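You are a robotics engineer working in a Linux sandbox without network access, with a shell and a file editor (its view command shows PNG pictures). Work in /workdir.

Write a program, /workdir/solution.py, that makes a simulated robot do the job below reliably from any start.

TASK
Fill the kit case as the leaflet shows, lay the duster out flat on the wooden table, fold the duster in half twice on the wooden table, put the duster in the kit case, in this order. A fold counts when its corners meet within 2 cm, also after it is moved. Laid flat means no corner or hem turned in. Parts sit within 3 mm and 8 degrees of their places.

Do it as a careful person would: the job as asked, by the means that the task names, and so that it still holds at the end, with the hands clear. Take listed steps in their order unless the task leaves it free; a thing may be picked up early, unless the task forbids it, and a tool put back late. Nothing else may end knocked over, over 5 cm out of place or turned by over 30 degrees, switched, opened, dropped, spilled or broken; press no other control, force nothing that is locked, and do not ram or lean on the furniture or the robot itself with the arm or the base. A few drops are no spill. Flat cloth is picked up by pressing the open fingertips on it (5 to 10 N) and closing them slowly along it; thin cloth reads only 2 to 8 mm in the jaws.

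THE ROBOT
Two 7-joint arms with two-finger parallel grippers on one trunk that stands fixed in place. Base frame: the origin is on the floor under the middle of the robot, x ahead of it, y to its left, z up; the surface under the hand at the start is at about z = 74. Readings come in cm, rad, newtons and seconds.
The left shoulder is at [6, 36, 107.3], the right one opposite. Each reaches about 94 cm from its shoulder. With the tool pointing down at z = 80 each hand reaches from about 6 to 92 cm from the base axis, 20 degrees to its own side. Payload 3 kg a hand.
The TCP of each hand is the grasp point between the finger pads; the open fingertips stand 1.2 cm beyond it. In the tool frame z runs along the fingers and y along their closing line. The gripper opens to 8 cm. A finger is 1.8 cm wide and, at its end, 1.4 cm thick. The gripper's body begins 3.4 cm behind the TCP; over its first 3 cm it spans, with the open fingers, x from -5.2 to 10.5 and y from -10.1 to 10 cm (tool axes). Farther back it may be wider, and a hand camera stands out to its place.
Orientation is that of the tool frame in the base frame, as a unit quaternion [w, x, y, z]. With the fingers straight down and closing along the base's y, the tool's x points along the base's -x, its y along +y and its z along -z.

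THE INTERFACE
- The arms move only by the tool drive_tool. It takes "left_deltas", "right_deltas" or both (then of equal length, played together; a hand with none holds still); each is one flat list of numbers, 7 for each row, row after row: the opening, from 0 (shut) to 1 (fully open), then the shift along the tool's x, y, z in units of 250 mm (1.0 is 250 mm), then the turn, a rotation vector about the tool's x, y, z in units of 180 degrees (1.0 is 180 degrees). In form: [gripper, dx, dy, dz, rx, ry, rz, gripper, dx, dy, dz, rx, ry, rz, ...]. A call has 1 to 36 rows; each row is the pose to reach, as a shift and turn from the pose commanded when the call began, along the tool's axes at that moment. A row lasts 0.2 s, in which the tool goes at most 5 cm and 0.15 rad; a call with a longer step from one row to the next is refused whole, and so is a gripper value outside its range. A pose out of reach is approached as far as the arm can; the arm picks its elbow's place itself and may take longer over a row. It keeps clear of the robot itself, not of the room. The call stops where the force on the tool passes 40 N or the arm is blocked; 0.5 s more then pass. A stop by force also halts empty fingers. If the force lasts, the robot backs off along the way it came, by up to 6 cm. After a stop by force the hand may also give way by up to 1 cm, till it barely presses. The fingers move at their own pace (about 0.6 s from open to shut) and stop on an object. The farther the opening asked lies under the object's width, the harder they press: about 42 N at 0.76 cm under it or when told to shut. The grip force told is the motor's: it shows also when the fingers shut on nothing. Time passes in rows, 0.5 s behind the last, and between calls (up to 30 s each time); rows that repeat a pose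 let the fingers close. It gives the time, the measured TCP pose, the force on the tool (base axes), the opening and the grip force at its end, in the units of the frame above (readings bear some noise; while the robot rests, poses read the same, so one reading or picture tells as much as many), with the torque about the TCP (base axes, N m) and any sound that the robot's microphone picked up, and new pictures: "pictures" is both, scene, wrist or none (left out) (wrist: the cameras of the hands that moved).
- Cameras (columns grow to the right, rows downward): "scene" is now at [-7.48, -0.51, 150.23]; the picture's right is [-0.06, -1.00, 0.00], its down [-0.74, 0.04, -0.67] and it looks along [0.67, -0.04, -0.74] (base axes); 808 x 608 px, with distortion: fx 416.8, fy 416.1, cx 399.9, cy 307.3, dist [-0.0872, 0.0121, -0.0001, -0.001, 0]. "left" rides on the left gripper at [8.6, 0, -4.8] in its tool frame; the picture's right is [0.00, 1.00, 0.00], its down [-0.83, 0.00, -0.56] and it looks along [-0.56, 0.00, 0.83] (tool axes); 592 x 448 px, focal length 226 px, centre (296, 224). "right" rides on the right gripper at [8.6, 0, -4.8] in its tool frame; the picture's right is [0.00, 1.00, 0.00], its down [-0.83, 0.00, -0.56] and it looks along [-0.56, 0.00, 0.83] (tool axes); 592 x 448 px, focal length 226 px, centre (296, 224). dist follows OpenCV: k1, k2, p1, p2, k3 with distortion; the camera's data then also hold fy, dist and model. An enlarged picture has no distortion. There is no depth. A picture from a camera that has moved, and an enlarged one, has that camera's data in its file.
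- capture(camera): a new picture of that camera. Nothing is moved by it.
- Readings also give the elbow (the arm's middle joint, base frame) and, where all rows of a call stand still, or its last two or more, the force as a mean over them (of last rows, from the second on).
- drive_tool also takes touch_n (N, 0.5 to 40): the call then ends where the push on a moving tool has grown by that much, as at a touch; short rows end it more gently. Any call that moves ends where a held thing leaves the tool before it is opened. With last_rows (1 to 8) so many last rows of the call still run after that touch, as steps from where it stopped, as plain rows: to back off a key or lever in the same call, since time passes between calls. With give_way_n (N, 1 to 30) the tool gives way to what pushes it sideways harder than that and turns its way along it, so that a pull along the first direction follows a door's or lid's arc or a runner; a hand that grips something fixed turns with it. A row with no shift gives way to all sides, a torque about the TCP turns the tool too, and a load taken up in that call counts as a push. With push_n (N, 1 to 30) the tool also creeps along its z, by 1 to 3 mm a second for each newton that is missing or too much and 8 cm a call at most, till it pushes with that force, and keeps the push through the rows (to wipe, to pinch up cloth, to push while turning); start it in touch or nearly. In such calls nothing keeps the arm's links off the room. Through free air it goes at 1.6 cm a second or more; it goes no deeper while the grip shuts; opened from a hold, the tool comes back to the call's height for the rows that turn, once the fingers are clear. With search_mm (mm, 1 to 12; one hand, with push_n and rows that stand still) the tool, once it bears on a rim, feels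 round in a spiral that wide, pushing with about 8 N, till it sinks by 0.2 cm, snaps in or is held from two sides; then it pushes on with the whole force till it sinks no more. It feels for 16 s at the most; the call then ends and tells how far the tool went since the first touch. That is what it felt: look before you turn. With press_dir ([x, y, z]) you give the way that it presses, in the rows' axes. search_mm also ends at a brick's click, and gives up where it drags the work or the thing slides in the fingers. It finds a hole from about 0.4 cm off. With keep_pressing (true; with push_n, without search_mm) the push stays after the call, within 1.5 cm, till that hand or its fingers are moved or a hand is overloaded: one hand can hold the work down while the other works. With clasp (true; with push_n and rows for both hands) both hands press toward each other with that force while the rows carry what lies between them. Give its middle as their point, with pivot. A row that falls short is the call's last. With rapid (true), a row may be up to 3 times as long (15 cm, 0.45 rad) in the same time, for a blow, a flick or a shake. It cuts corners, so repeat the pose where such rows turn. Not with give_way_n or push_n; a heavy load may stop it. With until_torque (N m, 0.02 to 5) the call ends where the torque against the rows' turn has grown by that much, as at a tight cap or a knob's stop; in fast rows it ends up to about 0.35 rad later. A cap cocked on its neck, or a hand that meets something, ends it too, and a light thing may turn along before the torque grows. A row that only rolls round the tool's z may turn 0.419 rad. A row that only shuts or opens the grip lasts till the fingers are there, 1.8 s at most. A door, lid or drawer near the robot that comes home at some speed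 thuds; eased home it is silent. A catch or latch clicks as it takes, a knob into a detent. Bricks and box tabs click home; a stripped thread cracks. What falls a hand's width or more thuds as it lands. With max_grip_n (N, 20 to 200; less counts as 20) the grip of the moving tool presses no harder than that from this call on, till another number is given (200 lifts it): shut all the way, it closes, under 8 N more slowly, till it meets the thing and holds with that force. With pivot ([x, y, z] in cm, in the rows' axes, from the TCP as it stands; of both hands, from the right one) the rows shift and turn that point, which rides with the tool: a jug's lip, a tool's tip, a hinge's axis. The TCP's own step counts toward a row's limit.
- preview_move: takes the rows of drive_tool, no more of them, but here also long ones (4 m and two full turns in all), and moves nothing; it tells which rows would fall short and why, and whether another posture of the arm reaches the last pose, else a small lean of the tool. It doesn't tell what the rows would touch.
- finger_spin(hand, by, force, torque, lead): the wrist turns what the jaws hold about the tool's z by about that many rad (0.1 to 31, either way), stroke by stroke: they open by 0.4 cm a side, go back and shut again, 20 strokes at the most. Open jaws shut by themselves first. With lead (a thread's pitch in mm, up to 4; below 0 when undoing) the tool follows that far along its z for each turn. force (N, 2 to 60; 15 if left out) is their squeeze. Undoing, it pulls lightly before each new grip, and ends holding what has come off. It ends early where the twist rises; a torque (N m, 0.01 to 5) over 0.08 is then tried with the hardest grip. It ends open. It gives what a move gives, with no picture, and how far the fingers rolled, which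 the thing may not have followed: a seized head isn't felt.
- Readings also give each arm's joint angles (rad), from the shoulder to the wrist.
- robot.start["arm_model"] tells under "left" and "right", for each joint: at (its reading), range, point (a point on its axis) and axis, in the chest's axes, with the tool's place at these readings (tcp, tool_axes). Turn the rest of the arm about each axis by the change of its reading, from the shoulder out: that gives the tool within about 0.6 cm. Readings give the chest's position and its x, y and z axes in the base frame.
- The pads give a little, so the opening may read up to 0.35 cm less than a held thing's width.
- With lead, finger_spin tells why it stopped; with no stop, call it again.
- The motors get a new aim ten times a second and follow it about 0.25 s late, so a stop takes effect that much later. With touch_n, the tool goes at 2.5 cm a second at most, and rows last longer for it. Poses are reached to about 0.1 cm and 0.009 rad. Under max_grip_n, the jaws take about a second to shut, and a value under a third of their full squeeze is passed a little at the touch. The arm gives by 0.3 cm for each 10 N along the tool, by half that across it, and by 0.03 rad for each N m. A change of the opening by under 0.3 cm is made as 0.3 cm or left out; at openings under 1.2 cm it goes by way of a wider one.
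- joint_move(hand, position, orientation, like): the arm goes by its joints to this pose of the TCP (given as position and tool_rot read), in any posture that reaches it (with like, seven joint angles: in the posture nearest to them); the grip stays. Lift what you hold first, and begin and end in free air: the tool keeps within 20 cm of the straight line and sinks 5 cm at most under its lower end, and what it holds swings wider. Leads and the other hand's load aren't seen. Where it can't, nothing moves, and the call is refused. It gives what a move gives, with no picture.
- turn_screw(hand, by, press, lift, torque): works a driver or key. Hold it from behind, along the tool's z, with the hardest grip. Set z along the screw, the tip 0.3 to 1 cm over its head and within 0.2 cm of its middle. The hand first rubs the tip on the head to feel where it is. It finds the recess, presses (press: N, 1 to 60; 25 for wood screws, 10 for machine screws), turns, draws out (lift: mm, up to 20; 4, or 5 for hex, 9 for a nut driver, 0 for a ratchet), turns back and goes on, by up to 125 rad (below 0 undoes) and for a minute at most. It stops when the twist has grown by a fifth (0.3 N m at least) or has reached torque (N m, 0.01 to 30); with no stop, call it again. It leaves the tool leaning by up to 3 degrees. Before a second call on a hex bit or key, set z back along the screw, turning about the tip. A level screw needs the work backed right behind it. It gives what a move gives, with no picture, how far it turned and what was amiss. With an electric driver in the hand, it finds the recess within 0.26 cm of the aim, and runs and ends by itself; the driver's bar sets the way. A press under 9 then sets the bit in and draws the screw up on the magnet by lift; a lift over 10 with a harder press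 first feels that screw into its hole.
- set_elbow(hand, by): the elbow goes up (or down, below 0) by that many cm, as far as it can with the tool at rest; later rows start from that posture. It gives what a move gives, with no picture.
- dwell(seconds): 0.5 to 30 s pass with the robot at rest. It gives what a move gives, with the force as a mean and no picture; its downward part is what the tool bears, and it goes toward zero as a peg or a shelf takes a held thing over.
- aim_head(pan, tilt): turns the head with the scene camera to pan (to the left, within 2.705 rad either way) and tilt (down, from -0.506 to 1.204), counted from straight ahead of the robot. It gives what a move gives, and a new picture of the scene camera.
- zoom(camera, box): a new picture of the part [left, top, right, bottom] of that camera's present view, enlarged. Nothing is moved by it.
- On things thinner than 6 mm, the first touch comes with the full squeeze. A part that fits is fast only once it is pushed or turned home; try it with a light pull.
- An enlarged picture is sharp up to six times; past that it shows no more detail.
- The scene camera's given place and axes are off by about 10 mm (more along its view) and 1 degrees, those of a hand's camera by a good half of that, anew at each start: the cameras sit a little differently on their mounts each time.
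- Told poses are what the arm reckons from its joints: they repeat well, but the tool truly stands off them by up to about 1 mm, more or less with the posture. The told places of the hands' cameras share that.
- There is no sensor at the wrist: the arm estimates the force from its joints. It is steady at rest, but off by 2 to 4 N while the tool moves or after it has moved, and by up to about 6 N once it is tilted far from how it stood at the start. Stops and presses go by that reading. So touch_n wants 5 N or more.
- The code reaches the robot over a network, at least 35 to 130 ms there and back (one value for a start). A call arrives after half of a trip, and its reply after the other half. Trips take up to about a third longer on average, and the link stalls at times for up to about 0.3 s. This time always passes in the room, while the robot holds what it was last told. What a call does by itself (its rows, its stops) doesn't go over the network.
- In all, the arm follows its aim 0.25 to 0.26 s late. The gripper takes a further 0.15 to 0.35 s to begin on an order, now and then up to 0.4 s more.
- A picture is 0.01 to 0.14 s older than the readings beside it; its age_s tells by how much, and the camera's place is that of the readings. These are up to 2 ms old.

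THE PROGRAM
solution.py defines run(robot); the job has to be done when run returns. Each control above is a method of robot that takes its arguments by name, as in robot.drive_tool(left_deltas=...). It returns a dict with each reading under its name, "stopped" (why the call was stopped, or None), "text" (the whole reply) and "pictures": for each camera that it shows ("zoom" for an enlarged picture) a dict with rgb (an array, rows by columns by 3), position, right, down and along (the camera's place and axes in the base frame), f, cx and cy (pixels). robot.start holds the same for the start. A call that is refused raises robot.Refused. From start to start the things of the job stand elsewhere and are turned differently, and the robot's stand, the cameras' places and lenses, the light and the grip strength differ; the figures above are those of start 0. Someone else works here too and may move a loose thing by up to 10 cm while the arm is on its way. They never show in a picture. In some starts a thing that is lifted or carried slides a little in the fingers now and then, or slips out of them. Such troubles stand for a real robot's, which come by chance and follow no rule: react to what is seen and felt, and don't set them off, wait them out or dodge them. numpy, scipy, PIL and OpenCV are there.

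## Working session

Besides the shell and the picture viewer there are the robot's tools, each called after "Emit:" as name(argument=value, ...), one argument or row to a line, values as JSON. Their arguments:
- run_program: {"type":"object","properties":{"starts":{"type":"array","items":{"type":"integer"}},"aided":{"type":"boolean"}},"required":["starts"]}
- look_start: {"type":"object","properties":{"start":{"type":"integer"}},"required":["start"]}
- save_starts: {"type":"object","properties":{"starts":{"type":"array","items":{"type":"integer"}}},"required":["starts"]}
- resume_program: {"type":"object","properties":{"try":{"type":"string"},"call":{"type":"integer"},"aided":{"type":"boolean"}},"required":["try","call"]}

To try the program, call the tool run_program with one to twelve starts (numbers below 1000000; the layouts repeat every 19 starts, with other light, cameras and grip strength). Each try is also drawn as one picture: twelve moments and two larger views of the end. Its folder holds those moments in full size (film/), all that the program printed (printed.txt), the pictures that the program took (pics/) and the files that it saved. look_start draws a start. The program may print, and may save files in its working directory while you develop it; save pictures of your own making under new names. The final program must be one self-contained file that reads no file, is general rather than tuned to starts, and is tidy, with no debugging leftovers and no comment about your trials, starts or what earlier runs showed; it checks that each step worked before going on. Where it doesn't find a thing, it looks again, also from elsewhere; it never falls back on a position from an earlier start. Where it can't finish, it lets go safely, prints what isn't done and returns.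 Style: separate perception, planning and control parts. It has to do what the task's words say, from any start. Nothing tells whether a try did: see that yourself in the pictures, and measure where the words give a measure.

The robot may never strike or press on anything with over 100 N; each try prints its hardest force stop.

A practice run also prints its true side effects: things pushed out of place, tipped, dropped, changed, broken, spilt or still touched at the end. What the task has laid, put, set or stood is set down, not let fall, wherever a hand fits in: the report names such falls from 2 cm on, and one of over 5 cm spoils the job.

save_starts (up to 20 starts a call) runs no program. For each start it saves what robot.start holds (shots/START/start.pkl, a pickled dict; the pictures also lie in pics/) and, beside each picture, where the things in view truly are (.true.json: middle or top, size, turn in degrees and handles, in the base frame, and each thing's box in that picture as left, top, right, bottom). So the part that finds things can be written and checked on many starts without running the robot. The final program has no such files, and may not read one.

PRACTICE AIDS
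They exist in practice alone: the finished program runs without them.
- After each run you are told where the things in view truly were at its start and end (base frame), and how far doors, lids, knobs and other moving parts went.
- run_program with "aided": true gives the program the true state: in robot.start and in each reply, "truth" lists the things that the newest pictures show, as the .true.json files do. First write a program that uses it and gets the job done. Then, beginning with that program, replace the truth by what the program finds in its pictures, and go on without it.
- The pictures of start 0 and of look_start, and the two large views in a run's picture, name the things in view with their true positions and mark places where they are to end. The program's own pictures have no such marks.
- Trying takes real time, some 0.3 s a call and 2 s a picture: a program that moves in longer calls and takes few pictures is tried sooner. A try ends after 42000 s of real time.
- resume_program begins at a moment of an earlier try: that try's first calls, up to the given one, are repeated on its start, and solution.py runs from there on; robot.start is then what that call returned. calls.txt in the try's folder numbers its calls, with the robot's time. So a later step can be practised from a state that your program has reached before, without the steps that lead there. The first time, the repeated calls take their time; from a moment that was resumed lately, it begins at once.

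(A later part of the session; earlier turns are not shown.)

```bash
cd /workdir && cat src/h_plan_duster.py
```

```text
PINCH_Z = TABLE_Z + FINGERTIP + 0.2
HALF_FOLD = DUSTER_SIDE / 2


def cheapest(choices):
    """The things of (cost, thing) pairs, the cheapest first."""
    return [thing for _, thing in sorted(choices, key=lambda choice: choice[0])]


class Pinch:
    """Where open fingertips close on the cloth: pressed on it, or with no `push`, from either side of it."""

    def __init__(self, site, yaw, pitch, opening, push=7.0):
        tips = Pose((0, 0, 0), yaw, pitch).place([0, 0, FINGERTIP])
        self.pose = resting(Pose(at(site, 0) - tips, yaw, pitch), opening, TABLE_Z + 0.15)
        self.opening, self.push = opening, push

    def fingertips(self):
        """The corners of the two fingertips' ends."""
        half = self.opening / 2
        return self.pose.place([[[x, side * y, FINGERTIP] for x in (-0.9, 0.9) for y in (half, half + 1.4)]
                                for side in (-1, 1)])


def poses_of(pinches):
    return {hand: pinch.pose for hand, pinch in pinches.items()}


class Pair:
    """Two hands that hold the duster between them, and move as one."""

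    def __init__(self, step):
        across = (step["left"].position - step["right"].position)[:2]
        self.middle = (step["left"].position + step["right"].position)[:2] / 2
        self.span = float(np.linalg.norm(across))
        self.turn = wrap(bearing(across) - 90)
        self.angles = {hand: unwound(hand, step[hand]).angles - [self.turn, 0, 0] for hand in HANDS}

    def eased(self, share, lean):
        """The pair with its hands turned along the held edge by a share, and leaning toward the robot."""
        pair = copy.copy(self)
        pair.angles = {hand: np.array([yaw - share * wrap(yaw, 180), -lean * np.sign(heading(yaw)[0]), 0])
                       for hand, (yaw, _, _) in self.angles.items()}
        return pair

    def step(self, middle, z, span=None, turn=0.0):
        half = heading(90 + turn) * (self.span if span is None else span) / 2
        return {hand: leaned_into_reach(hand, Pose(at(middle + SIDE[hand] * half, z),
                                                   *self.angles[hand] + [turn, 0, 0]))
                for hand in HANDS}

    def can_turn(self, middle, turn=0.0):
        """Whether both wrists get to this turn without unwinding."""
        return all(abs(self.angles[hand][0] + turn - WRIST_MIDDLE[hand]
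                       - bearing(pose.position - SHOULDER[hand])) < 150
                   for hand, pose in self.step(middle, 100, None, turn).items())

    def swing(self, middle, low, high, turn=0.0):
        """Steps that lift the duster straight up to `low`, then carry and turn it on the way up."""
        return [self.step(self.middle + (middle - self.middle) * share, low + (high - low) * share ** 0.7,
                          None, self.turn + (turn - self.turn) * share) for share in np.linspace(0, 1, 6)]


def landed(step):
    """The step with the hands so low that their fingers can just open."""
    return {hand: resting(pose, 7.0, TABLE_Z + 0.45) for hand, pose in step.items()}


class Spread:
    """A plan to hold the duster up taut by two tips, and to draw it down on the table.

    Its lower edge lands at x = `first`, and the hands end at x = `last`.
    """

    def __init__(self, pinches, pair, lane, first, last, drop):
        self.pinches, self.pair, self.lane, self.first, self.last = pinches, pair, lane, first, last
        self.way = np.sign(last - first)
        self.touch_z = PINCH_Z + drop
        self.hang = np.array([min(first, last) + (12 if self.way > 0 else 20), lane])

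    def lift(self):
        return Pair(poses_of(self.pinches)).swing(self.hang, 90, self.touch_z + 2.5)

    def stretched(self):
        pair = Pair(poses_of(self.pinches))
        return pair.step(self.hang, self.touch_z + 2.5, min(pair.span + 14, 44))

    def lay(self, span):
        first, last, way, z = self.first, self.last, self.way, self.touch_z
        slope = np.linspace((first + way * 3.5, z - 2), (last - way * 1.5, PINCH_Z + 1.5), 4)
        steps = [self.pair.step((x, self.lane + max(span - 31, 0) / 2), height, span)
                 for x, height in ((first, z + 2.5), (first + way * 0.5, z), *slope, (last, PINCH_Z))]
        return steps[:-1] + [landed(steps[-1])]


class Fold:
    """A plan to lift the duster by its middle line, and to lay it down doubled round `centre`.

    The hanging halves are drawn in over the table's front edge, which brushes both backward.
    Where they bend on to the table, the layers shift against each other; so the hands lean
    forward, and bend them as much the other way.
    """
    LEAN = 72

    def __init__(self, pinches, front, centre, stretch, parting):
        self.pinches, self.front, self.centre = pinches, front, centre
        self.parting = parting       # how far the fingers open as they push the crease over
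        self.pair = Pair(poses_of(pinches))
        self.pair.span += stretch
        self.gathered = max(pinch.opening for pinch in pinches.values()) / 2

    def leaning(self, x, z):
        """A step in which the hands lean as far as the table and their reach let them."""
        upright = self.pair.step(np.array([x, self.centre[1]]), z)
        for lean in range(self.LEAN, -1, -3):
            step = {hand: pose.turned([0, 1, 0], lean) for hand, pose in upright.items()}
            if all(clearance([], pose, 0.0) > 0.8 and arm_stretch(hand, pose) < 70 for hand, pose in step.items()):
                break
        return step

    def lift(self):
        z = PINCH_Z + HALF_FOLD - self.gathered + 3.2
        return self.pair.swing(np.array([self.front + 5, self.centre[1]]), z, z) + [
            self.leaning(self.front + x, z) for x in (2, -0.5)]

    def lay(self):
        z = PINCH_Z + HALF_FOLD - self.gathered - 3.5
        end = self.centre + [HALF_FOLD / 2 - self.gathered + 0.7, 0]
        places = [(self.front - 0.5, z), (self.front + 4, z),
                  *np.linspace((self.front + 9, z), (end[0], PINCH_Z + 0.9), 6)[:-1]]
        return [self.leaning(*place) for place in places] + [landed(self.pair.step(end, PINCH_Z))]


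def hems(sheet):
    """(cost, tip, tip) of the stretches of the outline that may be hems, counter-clockwise."""
    ends = [sheet.tip_at(tip.index + way * int(run / OUTLINE_STEP - 3))
            for tip in sheet.tips if tip.crisp for way, run in zip((-1, 1), tip.runs)]
    ends = [end for end in ends if dist(end.place, sheet.tip_near(end.place).place) > 4]
    found = []
    for a, b in itertools.permutations(sheet.tips + ends, 2):
        length, count = dist(a.place, b.place), (b.index - a.index) % len(sheet.outline)
        crisp = a.crisp + b.crisp
        if (DUSTER_SIDE - (14 if crisp else 7) < length < DUSTER_SIDE + 2.5
                and count * OUTLINE_STEP < 1.4 * length):
            blunt = sum(np.clip(tip.angle - 95, 0, 45) + max(75 - tip.angle, 0) / 2 for tip in (a, b))
            found.append((abs(length - DUSTER_SIDE) * (0.5 if crisp else 1) + blunt / 12 - 6 * crisp
                          + sheet.bulge(sheet.stretch(a.index, count)), a, b))
    return found


def likely_corners(sheet):
    """The tips: first those that stand out like the duster's own corners and lie near the robot."""
    return cheapest((max(tip.angle, 90) - 40 * tip.crisp - 4 * np.clip(min(tip.runs), 10, 20)
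                     - 2 * dist(tip.place, sheet.middle) + tip.place[0], tip) for tip in sheet.tips)


def kite_flank(sheet, head):
    """The point on the side of the trailing end, after the duster was dragged by `head`."""
    spokes = sheet.outline - head.place
    reach = np.linalg.norm(spokes, axis=1)
    aside = np.abs(spokes @ perp(unit(spokes[reach.argmax()])))
    return sheet.tip_at(int(np.where(reach > min(DUSTER_SIDE, reach.max() - 3), aside, -1).argmax()))


class DusterPlanner:
    """Works out where the hands take the duster, and where they lay it down."""

    def __init__(self, table, case):
        self.table, self.case = table, case
        self.obstacles = fixtures(table) + case_solids(case) + [
            Solid.box(case.place([ROW_X, 0], TABLE_Z), [3.0, 10.0, 9.3], case.yaw)]
        self.case_side = case.place([CASE_HALF, CASE_HALF * [-1, 1]])[:, 1].max()
        self.lane = max(self.case_side + 20, 0.0)
        self.refused = []            # (hand, pose) of pinches that the arms couldn't get to

    def allows(self, pinches):
        """Whether the hands fit at these pinches, with their fingertips on the table."""
        step = poses_of(pinches)
        if any(hand in step and dist(step[hand].position, pose.position) < 2
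               and dist(step[hand].axes, pose.axes) < 0.15 for hand, pose in self.refused):
            return False
        return (all(self.table.holds(pinch.fingertips(), -0.3).all()
                    and is_free(self.obstacles, {hand: pinch.pose}, pinch.opening)
                    for hand, pinch in pinches.items())
                and (len(step) < 2 or min(arms_gap({hand: pose.raised_to(z) for hand, pose in step.items()})
                                          for z in (PINCH_Z, 92)) > 1.2))

    def pinches(self, hand, sheet, tip):
        """(cost, pinch) of the ways to take a tip: best across it, else along one of its edges."""
        half = np.radians(tip.angle / 2)
        depth = np.clip(3.3 / np.tan(half) - 0.9, 1.4, 4.0)
        ways = [(abs(skew) / 12, skew, depth, 0.55 * np.sign(skew) * np.sin(2 * half)) for skew in (0, -15, 15)]
        if tip.angle < 125:
            along = 2.8 + 1.4 / np.tan(2 * half)
            ways += [(4.0, side * (90 - tip.angle / 2), along * np.cos(half) + 1.4 * np.sin(half),
                      side * (along * np.sin(half) - 1.4 * np.cos(half))) for side in (-1, 1)]
        choices = []
        for (cost, skew, inside, aside), flip in itertools.product(ways, (0, 180)):
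            site = tip.place + tip.inward * inside - perp(tip.inward) * aside
            tries = ((more + abs(pitch) / 12, Pinch(site + tip.inward * more, bearing(tip.inward) + skew + flip,
                                                    pitch, 5.0))
                     for more in (0, 1, 2, 3.5, 5) for pitch in (0, -12, 12, -24, 24))
            choices += itertools.islice(((cost + more + (wrist_turn(hand, pinch.pose) / 120) ** 2, pinch)
                                         for more, pinch in tries if self.allows({hand: pinch})), 1)
        for _, pinch in choices:
            if max(sheet.depth(corners).max() for corners in pinch.fingertips()) < 0.1:
                pinch.push = 0.0
        return choices

    def drag(self, hand):
        """Steps that hang the duster from one hand and draw it out along the table, to the left."""
        x, y = self.table.front + 16, np.clip(self.case_side + 10, -16, self.table.left - 52)
        places = ((x, y, 123), (x, y + 3, 118), (x, y + 24, 94), (x, y + 45, PINCH_Z + 1))
        if hand == "right":
            places = ((x, self.lane - 5, 100), (x, self.lane + 10, PINCH_Z + 2))
        return [{hand: leaned_into_reach(hand, Pose(place, WRIST_MIDDLE[hand]))} for place in places]

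    def spread(self, sheet, a, b, is_hem):
        """The best plan to spread the duster from two tips, or None.

        A hem is laid with the same face up if that can be done, since turning it over twists its corners.
        """
        rated = []
        for behind, tips in ((False, (a, b)), (True, (b, a))):
            turn = wrap(bearing(tips[0].place - tips[1].place) - 90)
            choices = (self.pinches(hand, sheet, tip) if abs(turn) < 115 else [] for hand, tip in zip(HANDS, tips))
            for (first, left), (second, right) in itertools.product(*choices):
                askew = sum(abs(wrap(pinch.pose.yaw - turn)) for pinch in (left, right))
                rated.append((first + second + (turn / 70) ** 2 + askew / 120 + 3 * (behind and is_hem),
                              ({"left": left, "right": right}, behind and is_hem)))
        middle, across = (self.table.front + 14, self.lane + 4), perp(unit(b.place - a.place))
        options = list(itertools.islice(
            ((pinches, away) for pinches, away in cheapest(rated)
             if Pair(poses_of(pinches)).can_turn(middle) and self.allows(pinches)), 10))
        plans = (self.fit_spread(pinches, away, abs((Pair(poses_of(pinches)).middle - a.place) @ across))
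                 for pinches, away in options + [(pinches, False) for pinches, away in options[:3] if away])
        return next(filter(None, plans), None)

    def fit_spread(self, pinches, away, inset):
        """The plan that lays the duster between the table's edge and the leaflet, or None."""
        pair, front, inset = Pair(poses_of(pinches)), self.table.front, np.clip(inset, 1.2, 3.0)
        for ease, lane in itertools.product(((0, 0), (0.5, 0), (1, 0), (1, 12), (1, 22)),
                                            self.lane + np.array([0, 4, 8])):
            back = self.table.clear_to(lane - 19, lane + 19) - 0.7
            margin = np.clip(back - front - DUSTER_SIDE - 0.5, 1.7, 3.5)
            first, last = min(back, front + 42), front + margin + inset
            if away:
                first, last = front - 4, front + margin + DUSTER_SIDE - inset
            plan = Spread(pinches, pair.eased(*ease), lane, first, last, DUSTER_SIDE - inset)
            steps = plan.lay(DUSTER_SIDE - 2.5)
            if all(plan.pair.can_turn(np.array([x, lane])) and is_free(self.obstacles, step, 7.0)
                   for x, step in ((last, steps[-1]), (first, steps[0]))):
                return plan
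        return None

    def fit_fold(self, pinches, centre, half_width, stretch, parting):
        """The plan that lays the doubled duster round `centre`, if it and the hands have room there."""
        plan = Fold(pinches, self.table.front, centre, stretch, parting)
        if (centre[1] - half_width > self.case_side + 1.5 and plan.pair.can_turn(centre)
                and all(is_free(self.obstacles, step, 3.0) for step in plan.lift()[-3:] + plan.lay())):
            return plan
        return None

    def first_fold(self, corners):
        """The plan for the flat duster with these corners, or None."""
        right, left = (corners[0] + corners[3]) / 2, (corners[1] + corners[2]) / 2
        across = unit(left - right)
        pinches = {hand: Pinch(end - SIDE[hand] * across * 1.3, bearing(-SIDE[hand] * across), 0, 5.5)
                   for hand, end in (("left", left), ("right", right))}
        for x, y in itertools.product((14, 12.5, 16), (2, 5, 8, -1, 11)) if self.allows(pinches) else ():
            centre, half = np.array([self.table.front + x, self.lane + y]), np.array([HALF_FOLD / 2 + 1, 0])
            plan = self.second_fold(centre + half, centre - half) and self.fit_fold(pinches, centre, HALF_FOLD, 0.0, 3.0)
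            if plan:
                return plan
        return None

    def second_fold(self, crease, hem):
        """The plan for the strip, from the middles of its crease and of its hems, or None.

        The hands lean outward, so that their fingertips bite with an edge and gather both layers.
        """
        inward = unit(crease - hem)
        for lean in (18, 14, 21):
            pinches = {"right": Pinch(hem + inward * 1.7, bearing(inward), -18, FULL_OPENING, 10.0),
                       "left": Pinch(crease - inward * 1.55, bearing(-inward), -lean, 6.8, 10.0)}
            for x, y in itertools.product((15, 13.5), (2, 5, -1, 8)) if self.allows(pinches) else ():
                centre = np.array([self.table.front + x, self.lane + y])
                plan = self.fit_fold(pinches, centre, HALF_FOLD / 2 + 3, 0.8, FULL_OPENING)
                if plan:
                    return plan
        return None

    def stack_pinch(self, square):
        """The right hand's pinch from either side of the folded duster's four corners, or None."""
        corners = square.quadrilateral()
        inward = unit(corners[1] - corners[3])
        along, across = square.outline @ inward, square.outline @ perp(inward)
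        for depth in along.min() + np.arange(3.8, 2.0, -0.05):
            tip = across[along < depth]
            if np.ptp(tip) < FULL_OPENING - 0.5:
                break
        site = inward * (depth - 0.9) + perp(inward) * (tip.min() + tip.max()) / 2
        pinch = Pinch(site, bearing(inward), 0, FULL_OPENING, 0.0)
        return pinch if self.allows({"right": pinch}) else None

    def stow(self, pinch):
        """Steps that hang the folded duster from its corners, and steps that lay it along the tray's diagonal.

        The hand leans toward the cloth as far as this hangs down, so that it doesn't work loose.
        """
        start, inward = pinch.pose, at(heading(pinch.pose.yaw), 0)
        lift = [Pose(start.position + inward * along + UP * up, start.yaw, pitch)
                for along, up, pitch in ((2, 6, 25), (7, 14, 45), (14, 25, 50))]
        middle, yaw = self.case.place(TRAY_MIDDLE, TRAY_Z), self.case.yaw + 45
        lay = [Pose(middle - at(heading(yaw), 0) * along + UP * up, yaw, pitch) for along, up, pitch in (
            (-8.5, 26, 50), (-8.5, 21, 50), (-3, 16, 45), (3.3, 9.5, 30), (9.1, 3, 10), (9.1, 1.5, 3))]
        return [[{"right": leaned_into_reach("right", pose)} for pose in poses] for poses in (lift + lay[:1], lay[1:])]
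```

```bash
cd /workdir && cat src/k_arms.py src/m_place.py src/p_duster.py
```

```text
# =====================================================================================
# Control
# =====================================================================================

class Unfinished(Exception):
    """A part of the job can't be done."""


class Arms:
    """Moves the hands through steps in the base frame and keeps the latest readings."""
    ROWS, ROW_TURN = 36, 7.2

    def __init__(self, robot):
        self.robot = robot
        self.readings = dict(robot.start)
        self.opening = {hand: self.width(hand) for hand in HANDS}
        self.obstacles = []
        self.stopped = None

    def pose(self, hand):
        return unwound(hand, Pose.read(self.readings, hand))

    def poses(self, hands=HANDS):
        return {hand: self.pose(hand) for hand in hands}

    def width(self, hand):
        return self.readings[hand + "_gripper_width"]

    def force(self, hand):
        return np.array(self.readings[hand + "_ft_force"])

    def is_at(self, step):
        return all(dist(self.pose(hand).position, pose.position) < 1.2
                   and np.linalg.norm(turn_between(self.pose(hand).axes, pose.axes)) < 0.06
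                   for hand, pose in step.items())

    def deltas(self, rows, openings):
        """The robot's form of steps, each with an opening for every hand."""
        deltas = {}
        for hand, now in self.poses(rows[0]).items():
            turn, deltas[hand + "_deltas"] = np.zeros(3), []
            for row, opening in zip(rows, openings):
                turn = continued(turn, turn_between(now.axes, row[hand].axes))
                deltas[hand + "_deltas"] += map(float, (
                    np.clip(opening[hand] / FULL_OPENING, 0, 1),
                    *(row[hand].position - now.position) @ now.axes / 25, *turn / np.pi))
        return deltas

    def send(self, rows, openings, **options):
        """Drives through short steps in one call; True unless it is stopped."""
        self.readings.update(self.robot.drive_tool(pictures="none", **self.deltas(rows, openings), **options))
        self.opening.update(openings[-1])
        self.stopped = self.readings["stopped"]
        return not self.stopped

    def move(self, *steps, pace=4.5, opening=None, **options):
        """Takes the hands through steps, `pace` cm a row; True if they arrive.

        The jaws go to `opening`, which may be a dict with a value for each hand.
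        """
        hands = [hand for hand in HANDS if any(hand in step for step in steps)]
        for hand in hands:
            self.lift_elbow(hand)
        grip = {hand: self.opening[hand] if opening is None else opening for hand in hands}
        if isinstance(opening, dict):
            grip = {hand: opening[hand] for hand in hands}
        rows = interpolated(self.poses(hands), steps, pace, self.ROW_TURN)
        batches = (rows[first:first + self.ROWS] for first in range(0, len(rows), self.ROWS))
        return all(self.send(batch, [grip] * len(batch), **options) and self.is_at(batch[-1])
                   for batch in batches)

    def can_follow(self, steps):
        """Whether the way through these steps is clear of the room, and the robot can take it."""
        samples = interpolated(self.poses(), steps, 6.0, 20.0)[1:]
        moving = {hand for step in steps for hand in step}
        if any(arms_gap(step) < 0.5 or min(clearance(self.obstacles, step[hand], 0.0) for hand in moving) < 0.3
               for step in samples):
            return False
        rows = interpolated(self.poses(), steps, 40.0, 70.0)[:self.ROWS]
        try:
            reply = self.robot.preview_move(**self.deltas(rows, [self.opening] * len(rows)))
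        except self.robot.Refused:
            return False
        return "fall short" not in reply["text"]

    def travel(self, goal, onward=(), opening=None):
        """Takes hands through free air to a step, one first if need be, provided they can go onward."""
        routes = [[goal]] + [[{hand: goal[hand]}, goal] for hand in goal if len(goal) > 1]
        route = next((route for route in routes if self.can_follow([*route, *onward])), None)
        return route is not None and self.move(*route, opening=opening)

    def lift_elbow(self, hand):
        """Brings an elbow back up that has wandered aside, so that it stays clear of the room."""
        pose = self.pose(hand)
        aside = perp(unit((pose.place([0, 0, -20.7]) - SHOULDER[hand])[:2]))
        if pose.position[2] > 81 and abs((self.readings[hand + "_elbow"] - SHOULDER[hand])[:2] @ aside) > 9:
            with contextlib.suppress(self.robot.Refused):
                self.readings.update(self.robot.set_elbow(hand=hand, by=20))

    def untangle(self, hand, pose):
        """Takes an arm by its joints to a pose, with the elbow up and the wrist unwound."""
        azimuth = np.radians(bearing(pose.position - SHOULDER[hand])) * -SIDE[hand]
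        roll = azimuth + np.radians(unwound(hand, pose).yaw) * SIDE[hand]
        x, y, z, w = Rotation.from_matrix(pose.axes).as_quat()
        with contextlib.suppress(self.robot.Refused):
            self.readings.update(self.robot.joint_move(
                hand=hand, position=pose.position.tolist(), orientation=[w, x, y, z],
                like=[azimuth, -0.5, 0.0, 2.5, 0.0, 1.1, roll]))

    def jaws(self, hands, opening, rows=1, **options):
        """Opens or shuts the fingers, evenly over so many rows."""
        return self.send([self.poses(hands)] * rows,
                         [{hand: self.opening[hand] + (opening - self.opening[hand]) * (k + 1) / rows
                           for hand in hands} for k in range(rows)], **options)

    def shift(self, hands, shift, **options):
        return self.move({hand: self.pose(hand).shifted(shift) for hand in hands}, **options)

    def rise(self, hands, z, **options):
        """Lifts those hands straight up that are lower than z."""
        low = {hand: leaned_into_reach(hand, pose.raised_to(z)) for hand, pose in self.poses(hands).items()
               if pose.position[2] < z - 0.5}
        return not low or self.move(low, **options)


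class Eyes:
    """Takes pictures with the hands' cameras, corrected for their mounts and colour casts."""

    def __init__(self, robot):
        self.robot = robot
        self.mount = {hand: np.zeros(6) for hand in HANDS}
        self.gains = {}

    def corrected(self, hand, data):
        picture = Picture.read(data).remounted(self.mount[hand])
        return picture.tinted(self.gains.setdefault(hand, wood_gains(picture)))

    def look(self, hand):
        return self.corrected(hand, self.robot.capture(camera=hand)["pictures"][hand])

    def enlarge(self, hand, picture, points, margin):
        """An enlarged picture of the points and their surroundings, which the present `picture` shows."""
        around = np.vstack([points + at(heading(angle) * margin * 1.4, 0) for angle in range(45, 360, 90)])
        return self.corrected(hand, self.robot.zoom(camera=hand, box=picture.box_round(around))["pictures"]["zoom"])


class Workplace:
    """The robot at its table: surveys it, and takes the hands about it."""
    LOOKOUTS = ((40, -34), (52, -18), (50, -48))
    RACK_VIEWS = {"right": ((-4, 2, 94, 0, 10), (-6, -2, 100, 70, 10), (-6, 3, 100, -80, 10)),
                  "left": ((-12, 20, 104, -30, 0), (-8, 24, 108, -90, 0), (-6, 24, 104, -140, 0))}

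    def __init__(self, robot):
        self.arms, self.eyes = Arms(robot), Eyes(robot)
        self.case = self.table = None

    # ---- getting about

    def park(self, hand):
        """A pose in which a hand is out of the other's way and view."""
        if hand == "left":
            return Pose((34, 42, 112))
        return Pose((28, -42 if self.case is None else self.case.middle[1] - 13, 114))

    def make_room_for(self, hand):
        other = HANDS[1 - HANDS.index(hand)]
        if not self.arms.is_at({other: self.park(other)}):
            self.go({other: self.park(other)})

    def go(self, goal, onward=(), opening=None):
        """Takes hands to a step by a free way: directly, from above, or from their parking places."""
        arms = self.arms
        over = {hand: leaned_into_reach(hand, pose.raised_to(max(pose.position[2], 104)))
                for hand, pose in goal.items()}
        arms.rise(goal, min(88, *(pose.position[2] for pose in goal.values())))
        if arms.travel(goal, onward, opening):
            return True
        for retreat in (False, True):
            arms.rise(goal, 104)
            for hand in goal if retreat else ():
                arms.travel({hand: self.park(hand)})
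                arms.untangle(hand, self.park(hand))
            if arms.travel(over, [goal, *onward], opening) and arms.move(goal):
                return True
        return False

    def approach(self, step, opening, height=84):
        """Takes open hands down on a step from above."""
        above, near = ({hand: pose.raised_to(z(pose)) for hand, pose in step.items()}
                       for z in (lambda pose: height, lambda pose: pose.position[2] + 2.5))
        return (self.go(above, [step], opening) and self.arms.move(near, pace=3.0)
                and self.arms.move(step, pace=1.3))

    # ---- surveying

    def find_case(self):
        for x, y in self.LOOKOUTS:
            self.go({"left": self.park("left"), "right": Pose((x, y, 114))})
            case, match = match_rack(self.eyes.look("right"), (x - 5, y - 41), (x + 60, y + 34),
                                     0.25, range(-30, 31, 5))
            if match > 0.7:
                return case
        raise Unfinished("the kit case can't be found")

    def overview(self):
        """Pictures of the whole table from both hands."""
        x, y = self.case.middle
        self.go({"left": Pose((x - 3, y + 45, 116), 0, 5),
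                 "right": pulled_into_reach("right", Pose((x, y + 3, 112), 0, 10))})
        return {hand: self.eyes.look(hand) for hand in HANDS}

    def rack_views(self, hand):
        """Traced pictures of the empty rack from several sides."""
        views = []
        self.make_room_for(hand)
        for x, y, z, yaw, pitch in self.RACK_VIEWS[hand]:
            pose = Pose(self.case.place([ROW_X + x, y], z), yaw, pitch)
            self.arms.move({hand: pulled_into_reach(hand, pose)})
            views.append(self.rack_view(hand, self.eyes.look(hand)))
        return views

    def rack_view(self, hand, picture):
        picture = self.eyes.enlarge(hand, picture, self.case.rack_corners(), 2.0)
        return picture, trace_rack(picture, self.case)

    def survey(self):
        """Finds the case and the table, and how the cameras sit on the hands."""
        for _ in range(3):
            self.eyes.mount = {hand: np.zeros(6) for hand in HANDS}
            self.case = self.find_case()
            overview = self.overview()
            views = {"right": [self.rack_view("right", overview["right"])] + self.rack_views("right"),
                     "left": self.rack_views("left")}
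            views = {hand: [view for view in views[hand] if view[1]] for hand in HANDS}
            if len(views["right"]) < 3 or len(views["left"]) < 2:
                continue
            right, self.case, misfit = calibrate(views["right"], self.case)
            left, _, other_misfit = calibrate(views["left"], self.case, fixed=True)
            self.eyes.mount = {"left": left, "right": right}
            self.table = Table([overview[hand].remounted(self.eyes.mount[hand]) for hand in HANDS])
            if self.table.found and max(misfit, other_misfit) < 0.04:
                self.arms.obstacles = fixtures(self.table) + case_solids(self.case)
                return
        raise Unfinished("the table and the case can't be measured")


class DusterWork:
    """Lays the duster flat, folds it twice and puts it in the case."""
    HOLDING = 0.08                   # the least opening that shows cloth between the pads

    def __init__(self, place):
        self.place, self.arms, self.eyes, self.table = place, place.arms, place.eyes, place.table
        self.planner = DusterPlanner(place.table, place.case)
        self.arms.obstacles = self.planner.obstacles
        self.seen_at = self.table.left - 26
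        self.trailing = 0.0          # 1 if the far hem trailed when the duster was last laid, -1 if the near

    # ---- looking

    def sheet_in(self, picture, z=TABLE_Z + 0.2, threshold=0.2):
        table = self.table
        return Sheet(Plan(picture, (table.front - 5, table.right), (table.back, table.left), z, 0.125), threshold)

    def look(self):
        """The duster's outline, seen by the left hand from right above it."""
        table, elsewhere = self.table, [self.planner.lane - 15, self.planner.lane + 30]
        for _ in range(6):
            view = pulled_into_reach("left", Pose((table.front + 15, self.seen_at, 116), 0, 20))
            aside = Pose((table.front + 4, np.clip(view.position[1] - 42, table.right + 20, -25), 110))
            if not self.place.go({"left": view, "right": aside}, opening=FULL_OPENING):
                continue
            picture = self.eyes.look("left")
            sheet = self.sheet_in(picture)
            if not sheet.found:
                self.seen_at = elsewhere.pop() if elsewhere else self.seen_at
            elif abs(sheet.middle[1] - self.seen_at) > 12:
                self.seen_at = sheet.middle[1]
            else:
                outline = np.c_[sheet.outline, np.full(len(sheet.outline), TABLE_Z)]
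                closer = self.sheet_in(self.eyes.enlarge("left", picture, outline, 2.0))
                return closer if closer.found else sheet
        raise Unfinished("the duster can't be found")

    # ---- taking and letting go

    def holds(self, hand):
        return self.arms.opening[hand] == 0 and self.arms.width(hand) > self.HOLDING

    def press_shut(self, pinches, more):
        """Presses the open fingertips on the cloth and closes them along it."""
        arms, now = self.arms, self.arms.poses(pinches)
        shares = (1, 1, 1, 1, 0.85, 0.7, 0.55, 0.4, 0.2, 0, 0)
        rows = [{hand: pose.shifted(pose.axes[:, 1] * 0.03 * (k % 2)) for hand, pose in now.items()}
                for k in range(len(shares))]
        openings = [{hand: pinch.opening * share for hand, pinch in pinches.items()} for share in shares]
        down = np.mean([-UP @ pose.axes for pose in now.values()], axis=0)
        push = max(pinch.push for pinch in pinches.values()) + more
        if not arms.send(rows, openings, push_n=push, press_dir=down.tolist(), max_grip_n=30):
            arms.jaws(pinches, 0.0)

    def sweep_shut(self, hand):
        """Lowers the open fingertips till they touch, and closes them without pressing."""
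        self.arms.shift([hand], UP * -1.0, pace=0.12, touch_n=5)
        self.arms.jaws([hand], 0.0, 4, max_grip_n=200)

    def pinch(self, pinches, more=0.0, in_turn=False):
        """Pinches the cloth, with both hands at once or one after the other; False if they can't get there."""
        start = {hand: pose.shifted(UP * 0.55) for hand, pose in poses_of(pinches).items()}
        if in_turn:
            start["left"] = start["left"].shifted(UP)
        if not self.place.approach(start, {hand: pinch.opening for hand, pinch in pinches.items()}):
            self.planner.refused += poses_of(pinches).items()
            return False
        pressed = {hand: pinch for hand, pinch in pinches.items() if pinch.push}
        if in_turn:
            self.press_shut({"right": pressed.pop("right")}, more)
            self.arms.shift(["left"], -UP)
        if pressed:
            self.press_shut(pressed, more)
        for hand in pinches:
            if not pinches[hand].push:
                self.sweep_shut(hand)
        self.arms.shift(pinches, UP * 0.6)
        return True

    def take(self, pinches, in_turn=False):
        """Pinches up the cloth, once more with a hand that comes up empty; True if all hands hold it."""
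        if len(pinches) == 1:
            self.place.make_room_for(*pinches)
        if self.pinch(pinches, 0.0, in_turn):
            empty = {hand: pinch for hand, pinch in pinches.items() if not self.holds(hand)}
            if not empty or (self.pinch(empty, 3.0) and all(self.holds(hand) for hand in pinches)):
                self.planner.refused = []
                return True
        self.release(pinches)
        return False

    def release(self, hands, opening=7.0):
        self.arms.jaws(hands, opening, 3)
        self.arms.rise(hands, 82, pace=2.5)

    def carry(self, steps, pace):
        """Takes the duster through steps; if that fails, lowers it on the table and lets go."""
        arms = self.arms
        if arms.move(*steps, pace=pace) and all(self.holds(hand) for hand in steps[-1]):
            return True
        holding = [hand for hand in HANDS if self.holds(hand)]
        spot = np.array([self.table.front + 12, self.planner.lane + 5])
        if len(holding) == 2:
            pair = Pair(arms.poses())
            arms.move(*pair.swing(spot, 92, 92), pair.step(spot, PINCH_Z + 1.5), pace=2.5)
        elif holding:
            self.place.make_room_for(*holding)
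            arms.rise(holding, 100)
            arms.move(*({hand: leaned_into_reach(hand, Pose(at(spot, z), WRIST_MIDDLE[hand])) for hand in holding}
                        for z in (105, PINCH_Z + 3)), pace=2.5)
        self.release(holding or HANDS)
        self.seen_at = spot[1]
        return False

    # ---- laying flat

    def drag_out(self, sheet, tips):
        """Hangs the duster from the first tip in reach and draws it along the table.

        Returns where that tip ends, if the duster was drawn out in full.
        """
        for hand, tip in itertools.product(HANDS, tips):
            pinches = cheapest(self.planner.pinches(hand, sheet, tip))
            if pinches:
                break
        else:
            raise Unfinished("the duster lies out of reach")
        steps = self.planner.drag(hand)
        if not (self.take({hand: pinches[0]})
                and self.carry([{hand: leaned_into_reach(hand, self.arms.pose(hand).raised_to(92))}, steps[0]], 3.5)
                and self.carry(steps[1:], 2.5)):
            return None
        head = self.arms.pose(hand).position[:2]
        self.release([hand], 4.0)
        self.seen_at, self.trailing = head[1] - 18, 0.0
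        return head if hand == "left" else None

    def spread(self, plan):
        arms = self.arms
        if self.take(plan.pinches) and self.carry(plan.lift(), 3.5):
            arms.move(plan.stretched(), pace=0.5, touch_n=6)
            if self.carry(plan.lay(Pair(arms.poses()).span - 0.6), 2.0):
                self.release(HANDS)
                self.seen_at, self.trailing = plan.lane, -plan.way

    def hem_plans(self, sheet, most):
        """Plans to lay the duster by a hem; the one that trailed when it was last laid lies best."""
        rated = [(cost + (0.5 - self.trailing) * ((a.place + b.place) / 2 - sheet.middle)[0] / 8, (a, b))
                 for cost, a, b in hems(sheet) if cost < most]
        return filter(None, (self.planner.spread(sheet, a, b, True) for a, b in cheapest(rated)[:4]))

    def lay_flat(self):
        """Draws the duster out and lays it by its hems till it is flat; returns the plan for its first fold."""
        head, best, idle, near = None, 0.0, 0, 0
        for _ in range(30):
            sheet = self.look()
            near += sheet.area > 1030
            if sheet.area > 1045 and sheet.shortfall() < min(0.75 + 0.15 * near, 1.4):
                plan = self.planner.first_fold(sheet.quadrilateral())
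                if plan:
                    return plan
            best, idle = (sheet.area, 0) if sheet.area > min(best + 50, 950) else (best, idle + 1)
            tips, plans = likely_corners(sheet), self.hem_plans(sheet, 9 if head is None else -4)
            if head is not None and tips:
                tip = sheet.tip_near(head)
                tips.sort(key=lambda other: -dist(other.place, tip.place))
                plans = itertools.chain(plans, [self.planner.spread(sheet, tip, kite_flank(sheet, tip), False)])
            elif idle > 1:
                plans = itertools.islice(plans, 1, max(4 - idle, 1))
            plan, head = next(plans, None), None
            if plan:
                self.spread(plan)
            else:
                head = self.drag_out(sheet, tips[:4] + [sheet.tip_at(sheet.outline[:, 0].argmin())])
                best, idle = 0.0, 0
        raise Unfinished("the duster won't lie flat")

    # ---- folding

    def fold(self, plan, in_turn=False):
        """Lays the duster down doubled and pushes its crease over; returns its outline then."""
        if not (plan and self.take(plan.pinches, in_turn) and self.carry(plan.lift(), 2.2)
                and self.carry(plan.lay(), 1.6)):
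            return None
        shares, now = np.linspace(0, 1, 7)[1:], self.arms.poses()
        self.arms.send([{hand: pose.shifted(share * np.array([4.5, 0, 0.1])) for hand, pose in now.items()}
                        for share in shares], [dict.fromkeys(HANDS, share * plan.parting) for share in shares])
        self.arms.shift(HANDS, np.array([1.0, 0, 5]), pace=1.5)
        self.seen_at, self.trailing = plan.centre[1], 0.0
        return self.look()

    def fold_twice(self, plan):
        """The outline of the duster after both folds, or None if one goes wrong."""
        strip = self.fold(plan)
        line = strip and strip.middle_line()
        square = line and self.fold(self.planner.second_fold(*line), in_turn=True)
        return square if square and square.is_quarter() else None

    # ---- putting it away

    def stow(self, square):
        """Lays the folded duster in the tray, and presses down the corners that it was held by."""
        arms, pinch = self.arms, self.planner.stack_pinch(square)
        if not (pinch and self.take({"right": pinch})):
            return False
        lift, lay = self.planner.stow(pinch)
        if not (self.carry(lift, 2.0) and self.carry(lay, 1.2)):
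            return False
        arms.jaws(["right"], 4.5, 3)
        above = Pose(at(arms.pose("right").position, TRAY_Z + 6.5), arms.pose("right").yaw)
        arms.move({"right": above}, pace=2.0)
        arms.jaws(["right"], 0.0)
        arms.move({"right": above.raised_to(TRAY_Z + FINGERTIP + 1.0)}, pace=1.0)
        return arms.move({"right": above}, pace=1.5)

    def run(self):
        for _ in range(4):
            square = self.fold_twice(self.lay_flat())
            if square and self.stow(square):
                return
        raise Unfinished("the duster won't stay folded")
```

```bash
cd /workdir && cat dev/work.py dev/d1.py dev/spy.py dev/brief.py dev/t_folds.py dev/build.sh dev/lab.py
```

```text
def mismatch():
    c = np.array(TRUTH['duster']['own_corners'])
    return np.array([[dist(a, b) for b in c] for a in c])[np.triu_indices(4, 1)].round(1)
def variant_rng(robot):
    return np.random.default_rng(int(robot.start['pictures']['scene']['rgb'][::37, ::41].astype(int).sum()))
class Logged(DusterWork):
    tag = 'x'
    def sheet_in(s, picture, z=TABLE_Z + 0.2, threshold=0.2):
        s.pictures = getattr(s, 'pictures', [])[-1:] + [picture]
        return super().sheet_in(picture, z, threshold)
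    def look(s):
        sheet = super().look(); t = s.table
        show_sheet(s, sheet, Plan(s.pictures[0], (t.front - 5, t.right), (t.back, t.left), 74.2, .125), s.tag)
        keep(f'look{COUNT[0]:02d}', dict(picture=raw(s.pictures[1]), truth=TRUTH.get('duster'), table=vars(s.table), tag=s.tag, case=(*s.place.case.middle, s.place.case.yaw)))
        if s.tag in ('fold', 'moved'): log('FOLDED', s.tag, sheet.sides(), round(sheet.area), TRUTH.get('duster') and mismatch())
        else: log('  hems', [(round(float(c), 1), a.place.round(1).tolist(), b.place.round(1).tolist()) for c, a, b in sorted(hems(sheet), key=lambda h: h[0])[:3]])
        return sheet
    def pinch(s, pinches, push):
        mark(s, *[p.pose for p in pinches.values()]); super().pinch(pinches, push)
        log('PINCH', s.tag, push, {h: s.arms.width(h) for h in pinches}, [(p.opening, p.pose.angles.round().astype(int).tolist()) for p in pinches.values()])
    def drag_out(s, tips, deeper):
        s.tag = 'deep' if deeper else 'drag'; return super().drag_out(tips, deeper)
    def spread(s, plan):
        s.tag = 'toward' if plan.way < 0 else 'away'; return super().spread(plan)
    def fold(s, plan):
        s.tag = 'fold'; log('PLAN fold', plan and (plan.centre, plan.way)); return super().fold(plan)
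    def move_folded(s, *a):
        s.tag = 'moved'; return super().move_folded(*a)
    def carry(s, steps, pace):
        ok = super().carry(steps, pace)
        if not ok: log('CARRYFAIL')
        return ok
def tray_look(work, tag):
    case = work.place.case; c = case.place(TRAY_MIDDLE)
    work.place.go({'right': leaned_into_reach('right', Pose((c[0] - 2, c[1], 102), 0, 25))}, opening=8)
    pic = work.eyes.look('right'); keep('tray', dict(picture=raw(pic), truth=TRUTH.get('duster'), case=(*case.middle, case.yaw)))
    plan = Plan(pic, c[:2] - 26, c[:2] + 26, 75, .125); cv2.imwrite('top_99_tray.jpg', np.uint8(np.clip(plan.rgb[::-1, ::-1, ::-1], 0, 255)))
    if TRUTH.get('duster'): log('FOLDED tray', mismatch(), (np.array(TRUTH['duster']['own_corners']) - at(c, 74)).round(1).tolist(), TRUTH['duster']['top_z'])
class Trial(Logged):
    def run(s):
        for _ in range(2):
            square = s.fold_twice(s.lay_flat())
            if not square: continue
            if s.move_folded(square, np.array([s.table.front + 19, s.planner.lane + 3]), -135, TABLE_Z):
                square = s.look()
                if s.stow(square): return tray_look(s, 'tray')
    def look(s):
        if s.arms.readings['time'] > 640: raise Unfinished('time')
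        return super().look()
def run(robot):
    robot = Spy(robot)
    try:
        place = Workplace(robot); place.survey(); log('SURVEY', robot.time); Trial(place).run(); print('done')
    except Unfinished as e: print('unfinished', e)
    except Exception: log(traceback.format_exc()); print('crashed')


# ---------------------------------------------------------------- development harness
import pickle, os, traceback
LOG = open('log.txt', 'a')
def log(*a):
    print(*a, file=LOG); LOG.flush()
np.set_printoptions(precision=2, suppress=True, linewidth=220)
TRUTH = {}
class Spy:
    def __init__(s, robot):
        s.robot = robot; s.start = robot.start; s.Refused = robot.Refused; s.n = 0; s.time = 0; s.note(robot.start)
    def note(s, rep):
        for t in rep.get('truth') or []:
            TRUTH[t['name'] + ('_top' if 'top' in t else '')] = t
    def __getattr__(s, name):
        def call(**k):
            try: rep = getattr(s.robot, name)(**k)
            except s.Refused as e: log('   REFUSED', name, str(e)[:200]); raise
            s.n += 1; s.note(rep); s.time = rep.get('time', s.time)
            if name == 'preview_move' and 'fall short' in rep['text']: log('   PREVIEW', rep['text'][:260].replace('\n', ' '))
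            if name == 'drive_tool':
                H = [h for h in HANDS if h + '_deltas' in k]
                opt = {a: b for a, b in k.items() if not a.endswith('_deltas') and a != 'pictures'}
                extra = [l for l in rep['text'].split('\n') if 'short' in l or 'heard' in l or 'sound' in l or 'search' in l or 'first touch' in l]
                log(f"   #{s.n} t={rep['time']} r{len(k[H[0] + '_deltas']) // 7}", opt or '', ' | '.join(
                    f"{h[0]} {np.array(rep[h + '_position'])} a={Pose.read(rep, h).angles.round().astype(int)} F={np.array(rep[h + '_ft_force']).round().astype(int)} w={rep[h + '_gripper_width']} e={aside(rep, h)}" for h in H),
                    ('STOP ' + rep['stopped'][8:110]) if rep['stopped'] else '', *[e[:200] for e in extra])
            elif name in ('set_elbow', 'joint_move'): log(f"   #{s.n} t={rep['time']} {name}", k['hand'], aside(rep, k['hand']), rep['stopped'] or '')
            return rep
        return call
def aside(rep, h):
    n = perp(unit((Pose.read(rep, h).place([0, 0, -20.7]) - SHOULDER[h])[:2])); return round(float((rep[h + '_elbow'] - SHOULDER[h])[:2] @ n))

COUNT = [0]
def show_sheet(work, sheet, plan, tag):
    t = TRUTH.get('duster'); COUNT[0] += 1
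    im = np.clip(plan.rgb[..., ::-1], 0, 255).astype(np.uint8)[::-1, ::-1].copy()
    def px(p): return (int(im.shape[1] - 1 - (p[1] - plan.low[1]) / plan.cell), int(im.shape[0] - 1 - (p[0] - plan.low[0]) / plan.cell))
    if sheet.found:
        for tip in sheet.tips: cv2.circle(im, px(tip.place), 4, (0, 255, 0) if tip.crisp else (0, 255, 255), -1)
    if t:
        for k, p in enumerate(t['own_corners']):
            cv2.circle(im, px(p), 4, (0, 0, 255), 1); cv2.putText(im, str(k), px(p), 0, .5, (0, 0, 255), 1)
    c = px((work.table.front + 21, sheet.middle[1] if sheet.found else work.planner.lane)); R = int(26 / plan.cell)
    work.shown = (im, px, c, R, f'top_{COUNT[0]:02d}_{tag}.jpg'); mark(work)
    log('LOOK', COUNT[0], tag, 't', work.arms.readings['time'], 'call', work.arms.robot.n, 'area', round(sheet.area), 'short', sheet.found and round(sheet.shortfall(), 1), t and (t['own_corners'], t['lies_open'], t['top_z']))
def mark(work, *poses):
    im, px, c, R, name = work.shown
    for p in poses: cv2.line(im, px(p.place([0, -2, 0])), px(p.place([0, 2, 0])), (0, 255, 0), 2)
    cv2.imwrite(name, cv2.getRectSubPix(im, (2 * R, 2 * R), (float(c[0]), float(c[1]))))
def keep(name, thing):
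    pickle.dump(thing, open(name + '.pkl', 'wb'))
def raw(p): return dict(rgb=np.clip(p.rgb, 0, 255).astype(np.uint8), position=p.position, axes=p.axes, f=p.f, centre=p.centre)
import sys,glob,re
run=sys.argv[1]
for d in sorted(glob.glob(f'runs/{run}_*'),key=lambda d:int(d.split('start')[1].split('_')[0])):
    if len(sys.argv)>2 and d.split('start')[1] not in sys.argv[2:]: continue
    out=[]
    for l in open(d+'/log.txt'):
        if l.startswith('LOOK'):
            m=re.search(r'LOOK (\d+) .* area (\d+) short (\S+)',l); out.append(f"[{m[1]}:{m[2]}"+(f"/{m[3]}" if int(m[2])>950 else '')+"]")
        elif l.startswith('PINCH'):
            w=re.findall(r"'(l|r)\w+': ([\d.]+)",l); out.append(l.split()[1][:2]+':'+','.join(a+b.lstrip('0') for a,b in w))
        elif l.startswith('FOLDED'): out.append('{'+re.sub(r'\s+',' ',l[7:].strip()).split('[[')[0]+'}')
        elif l.startswith('CARRYFAIL'): out.append('CF')
        elif l.startswith('   PREVIEW'): out.append('pv')
        elif l.startswith('   REFUSED'): out.append('REF')
        elif l.startswith('Traceback'): out.append('CRASH')
        elif 'joint_move' in l: out.append('jm')
        elif 'STOP' in l and 'touch_n' not in l: out.append('!'+l.split('STOP')[1].split(':')[1][:30].strip()+'!')
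    print(d.split('start')[1],' '.join(o for o in out if o))
import sys, json, glob, time
exec(''.join(open(f).read() for f in sorted(glob.glob('src/*.py'))))
np.set_printoptions(precision=1, suppress=True, linewidth=200)
def scene(i):
    things = json.load(open(f'shots/{i}/pics/000_scene.true.json'))['things']
    g = lambda n, k: [t for t in things if t['name'] == n and k in t][0]
    tx, ty, _ = g('wooden table', 'top')['top']; T = Table.__new__(Table)
    T.front, T.back, T.right, T.left = tx - 35, tx + 35, ty - 57, ty + 57
    L = g('leaflet', 'centre'); back = heading(L['yaw'] + 90); mid = np.array(L['centre'][:2]) - back * 9.7
    T.leaflet = mid + np.outer([-.5, .5], perp(back)) * 42
    return T, Case(*g('kit case', 'centre')['centre'][:2], 0.0), things
if __name__ == '__main__':
  for i in range(19):
    T, case, _ = scene(i); P = DusterPlanner(T, case); t = time.time()
    c = np.array([T.front + 19.5, P.lane]) + np.array([[1, -1], [1, 1], [-1, 1], [-1, -1]]) * 16.65
    f1 = P.first_fold(c); out = [i, T.front, T.right + 57]
    if f1:
        f2 = P.second_fold(f1.centre + [8.3, 0], f1.centre - [8.3, 0])
        lean = lambda f: [int(np.degrees(np.arcsin(-s[h].axes[0, 2]))) for s in f.lay()[:5:2] for h in ['right']]
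        out += [f1.centre - [T.front, P.lane], lean(f1), f2.centre - [T.front, P.lane], lean(f2), round(arms_gap(poses_of(f2.pinches)), 1), round(min(arms_gap(s) for s in f2.lift()), 1)]
        pinch = Pinch(f2.centre - 6.3, 45, 0, 8, 0); lift, lay = P.stow(pinch)
        out += [P.allows({'right': pinch}), [int(s['right'].angles[1]) for s in lift + lay], all(reaches('right', s['right']) for s in lift + lay), round(min(clearance(P.obstacles, s['right'], 4.5) for s in lift + lay), 1)]
    print(*out, round(time.time() - t, 1))
#!/bin/bash
# build.sh tail.py... : the program's parts plus the harness and an experiment
cd /workdir; cat src/*.py dev/spy.py "$@" > solution.py; python3 -m py_compile solution.py && wc -l solution.py
class Lab:
    """Helpers for experiments resumed from an earlier run."""
    def __init__(s, robot, table, case):
        s.robot = Spy(robot); s.n = 0
        s.place = Workplace(s.robot); s.arms = s.place.arms
        s.place.case = Case(*case); s.place.table = T = Table.__new__(Table); vars(T).update(table); T.leaflet = np.array(T.leaflet)
        s.work = DusterWork(s.place); s.planner = s.work.planner
    def corners(s):
        """far right, far left, near left, near right"""
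        s.robot.capture(camera='scene'); c = np.array(TRUTH['duster']['own_corners'])[:, :2]; m = c.mean(0)
        return np.array(sorted(c, key=lambda p: (bearing(p - m) + 90) % 360))
    def save(s, rgb, tag):
        s.n += 1; cv2.imwrite(f'top_{s.n:02d}_{tag}.jpg', cv2.resize(np.ascontiguousarray(rgb[..., ::-1]), (400, 300), interpolation=cv2.INTER_AREA))
    def snap(s, h, tag, box=(186, 200, 406, 366)):
        s.save(s.robot.zoom(camera=h, box=list(box))['pictures']['zoom']['rgb'], tag)
    def scene(s, point, tag, half=18, cam='scene'):
        pic = Picture.read(s.robot.capture(camera=cam)['pictures'][cam]); c = pic.project(point); r = half * pic.f / dist(pic.position, point)
        box = [int(v) for v in (max(c[0] - r * 1.33, 0), max(c[1] - r, 0), min(c[0] + r * 1.33, pic.size[0]), min(c[1] + r, pic.size[1]))]
        s.snap(cam, tag, box)
    def top(s, tag, xy, h='left', spots=()):
        a = s.arms; a.rise(HANDS, 88); o = HANDS[1 - HANDS.index(h)]
        s.place.go({o: Pose((40, SIDE[o] * 35, 108)), h: Pose((xy[0] - 2, xy[1], 106), 0, 25)}, opening=8)
        pic = Picture.read(s.robot.capture(camera=h)['pictures'][h])
        plan = Plan(pic, (xy[0] - 16.5, xy[1] - 22), (xy[0] + 16.5, xy[1] + 22), 74.3, .11)
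        im = np.uint8(np.clip(plan.rgb, 0, 255))[::-1, ::-1].copy()
        for p in TRUTH['duster']['own_corners']: cv2.circle(im, (int(im.shape[1] - 1 - (p[1] - plan.low[1]) / .11), int(im.shape[0] - 1 - (p[0] - plan.low[0]) / .11)), 3, (255, 0, 0), 1)
        s.save(im, tag); log('TOP', tag, TRUTH['duster']['own_corners'], mismatch(), TRUTH['duster']['top_z'])
        for p in spots:
            c = pic.project(at(p, 74.5)); s.snap(h, tag + 'z', [int(v) for v in (c[0] - 48, c[1] - 36, c[0] + 48, c[1] + 36)])
        return Sheet(plan)
def mismatch():
    c = np.array(TRUTH['duster']['own_corners'])
    return np.array([[dist(a, b) for b in c] for a in c])[np.triu_indices(4, 1)].round(1)
START6 = (dict(front=40.0, back=109.9, right=-58.3, left=55.4, leaflet=[[82.2, -31.9], [83.2, 10.1]]), (60.0, -29.0, 0.0))
def run(robot):
    lab = Lab(robot, *SETUP)
    try: experiment(lab, lab.arms)
    except Exception: log(traceback.format_exc()); print('crashed')
```

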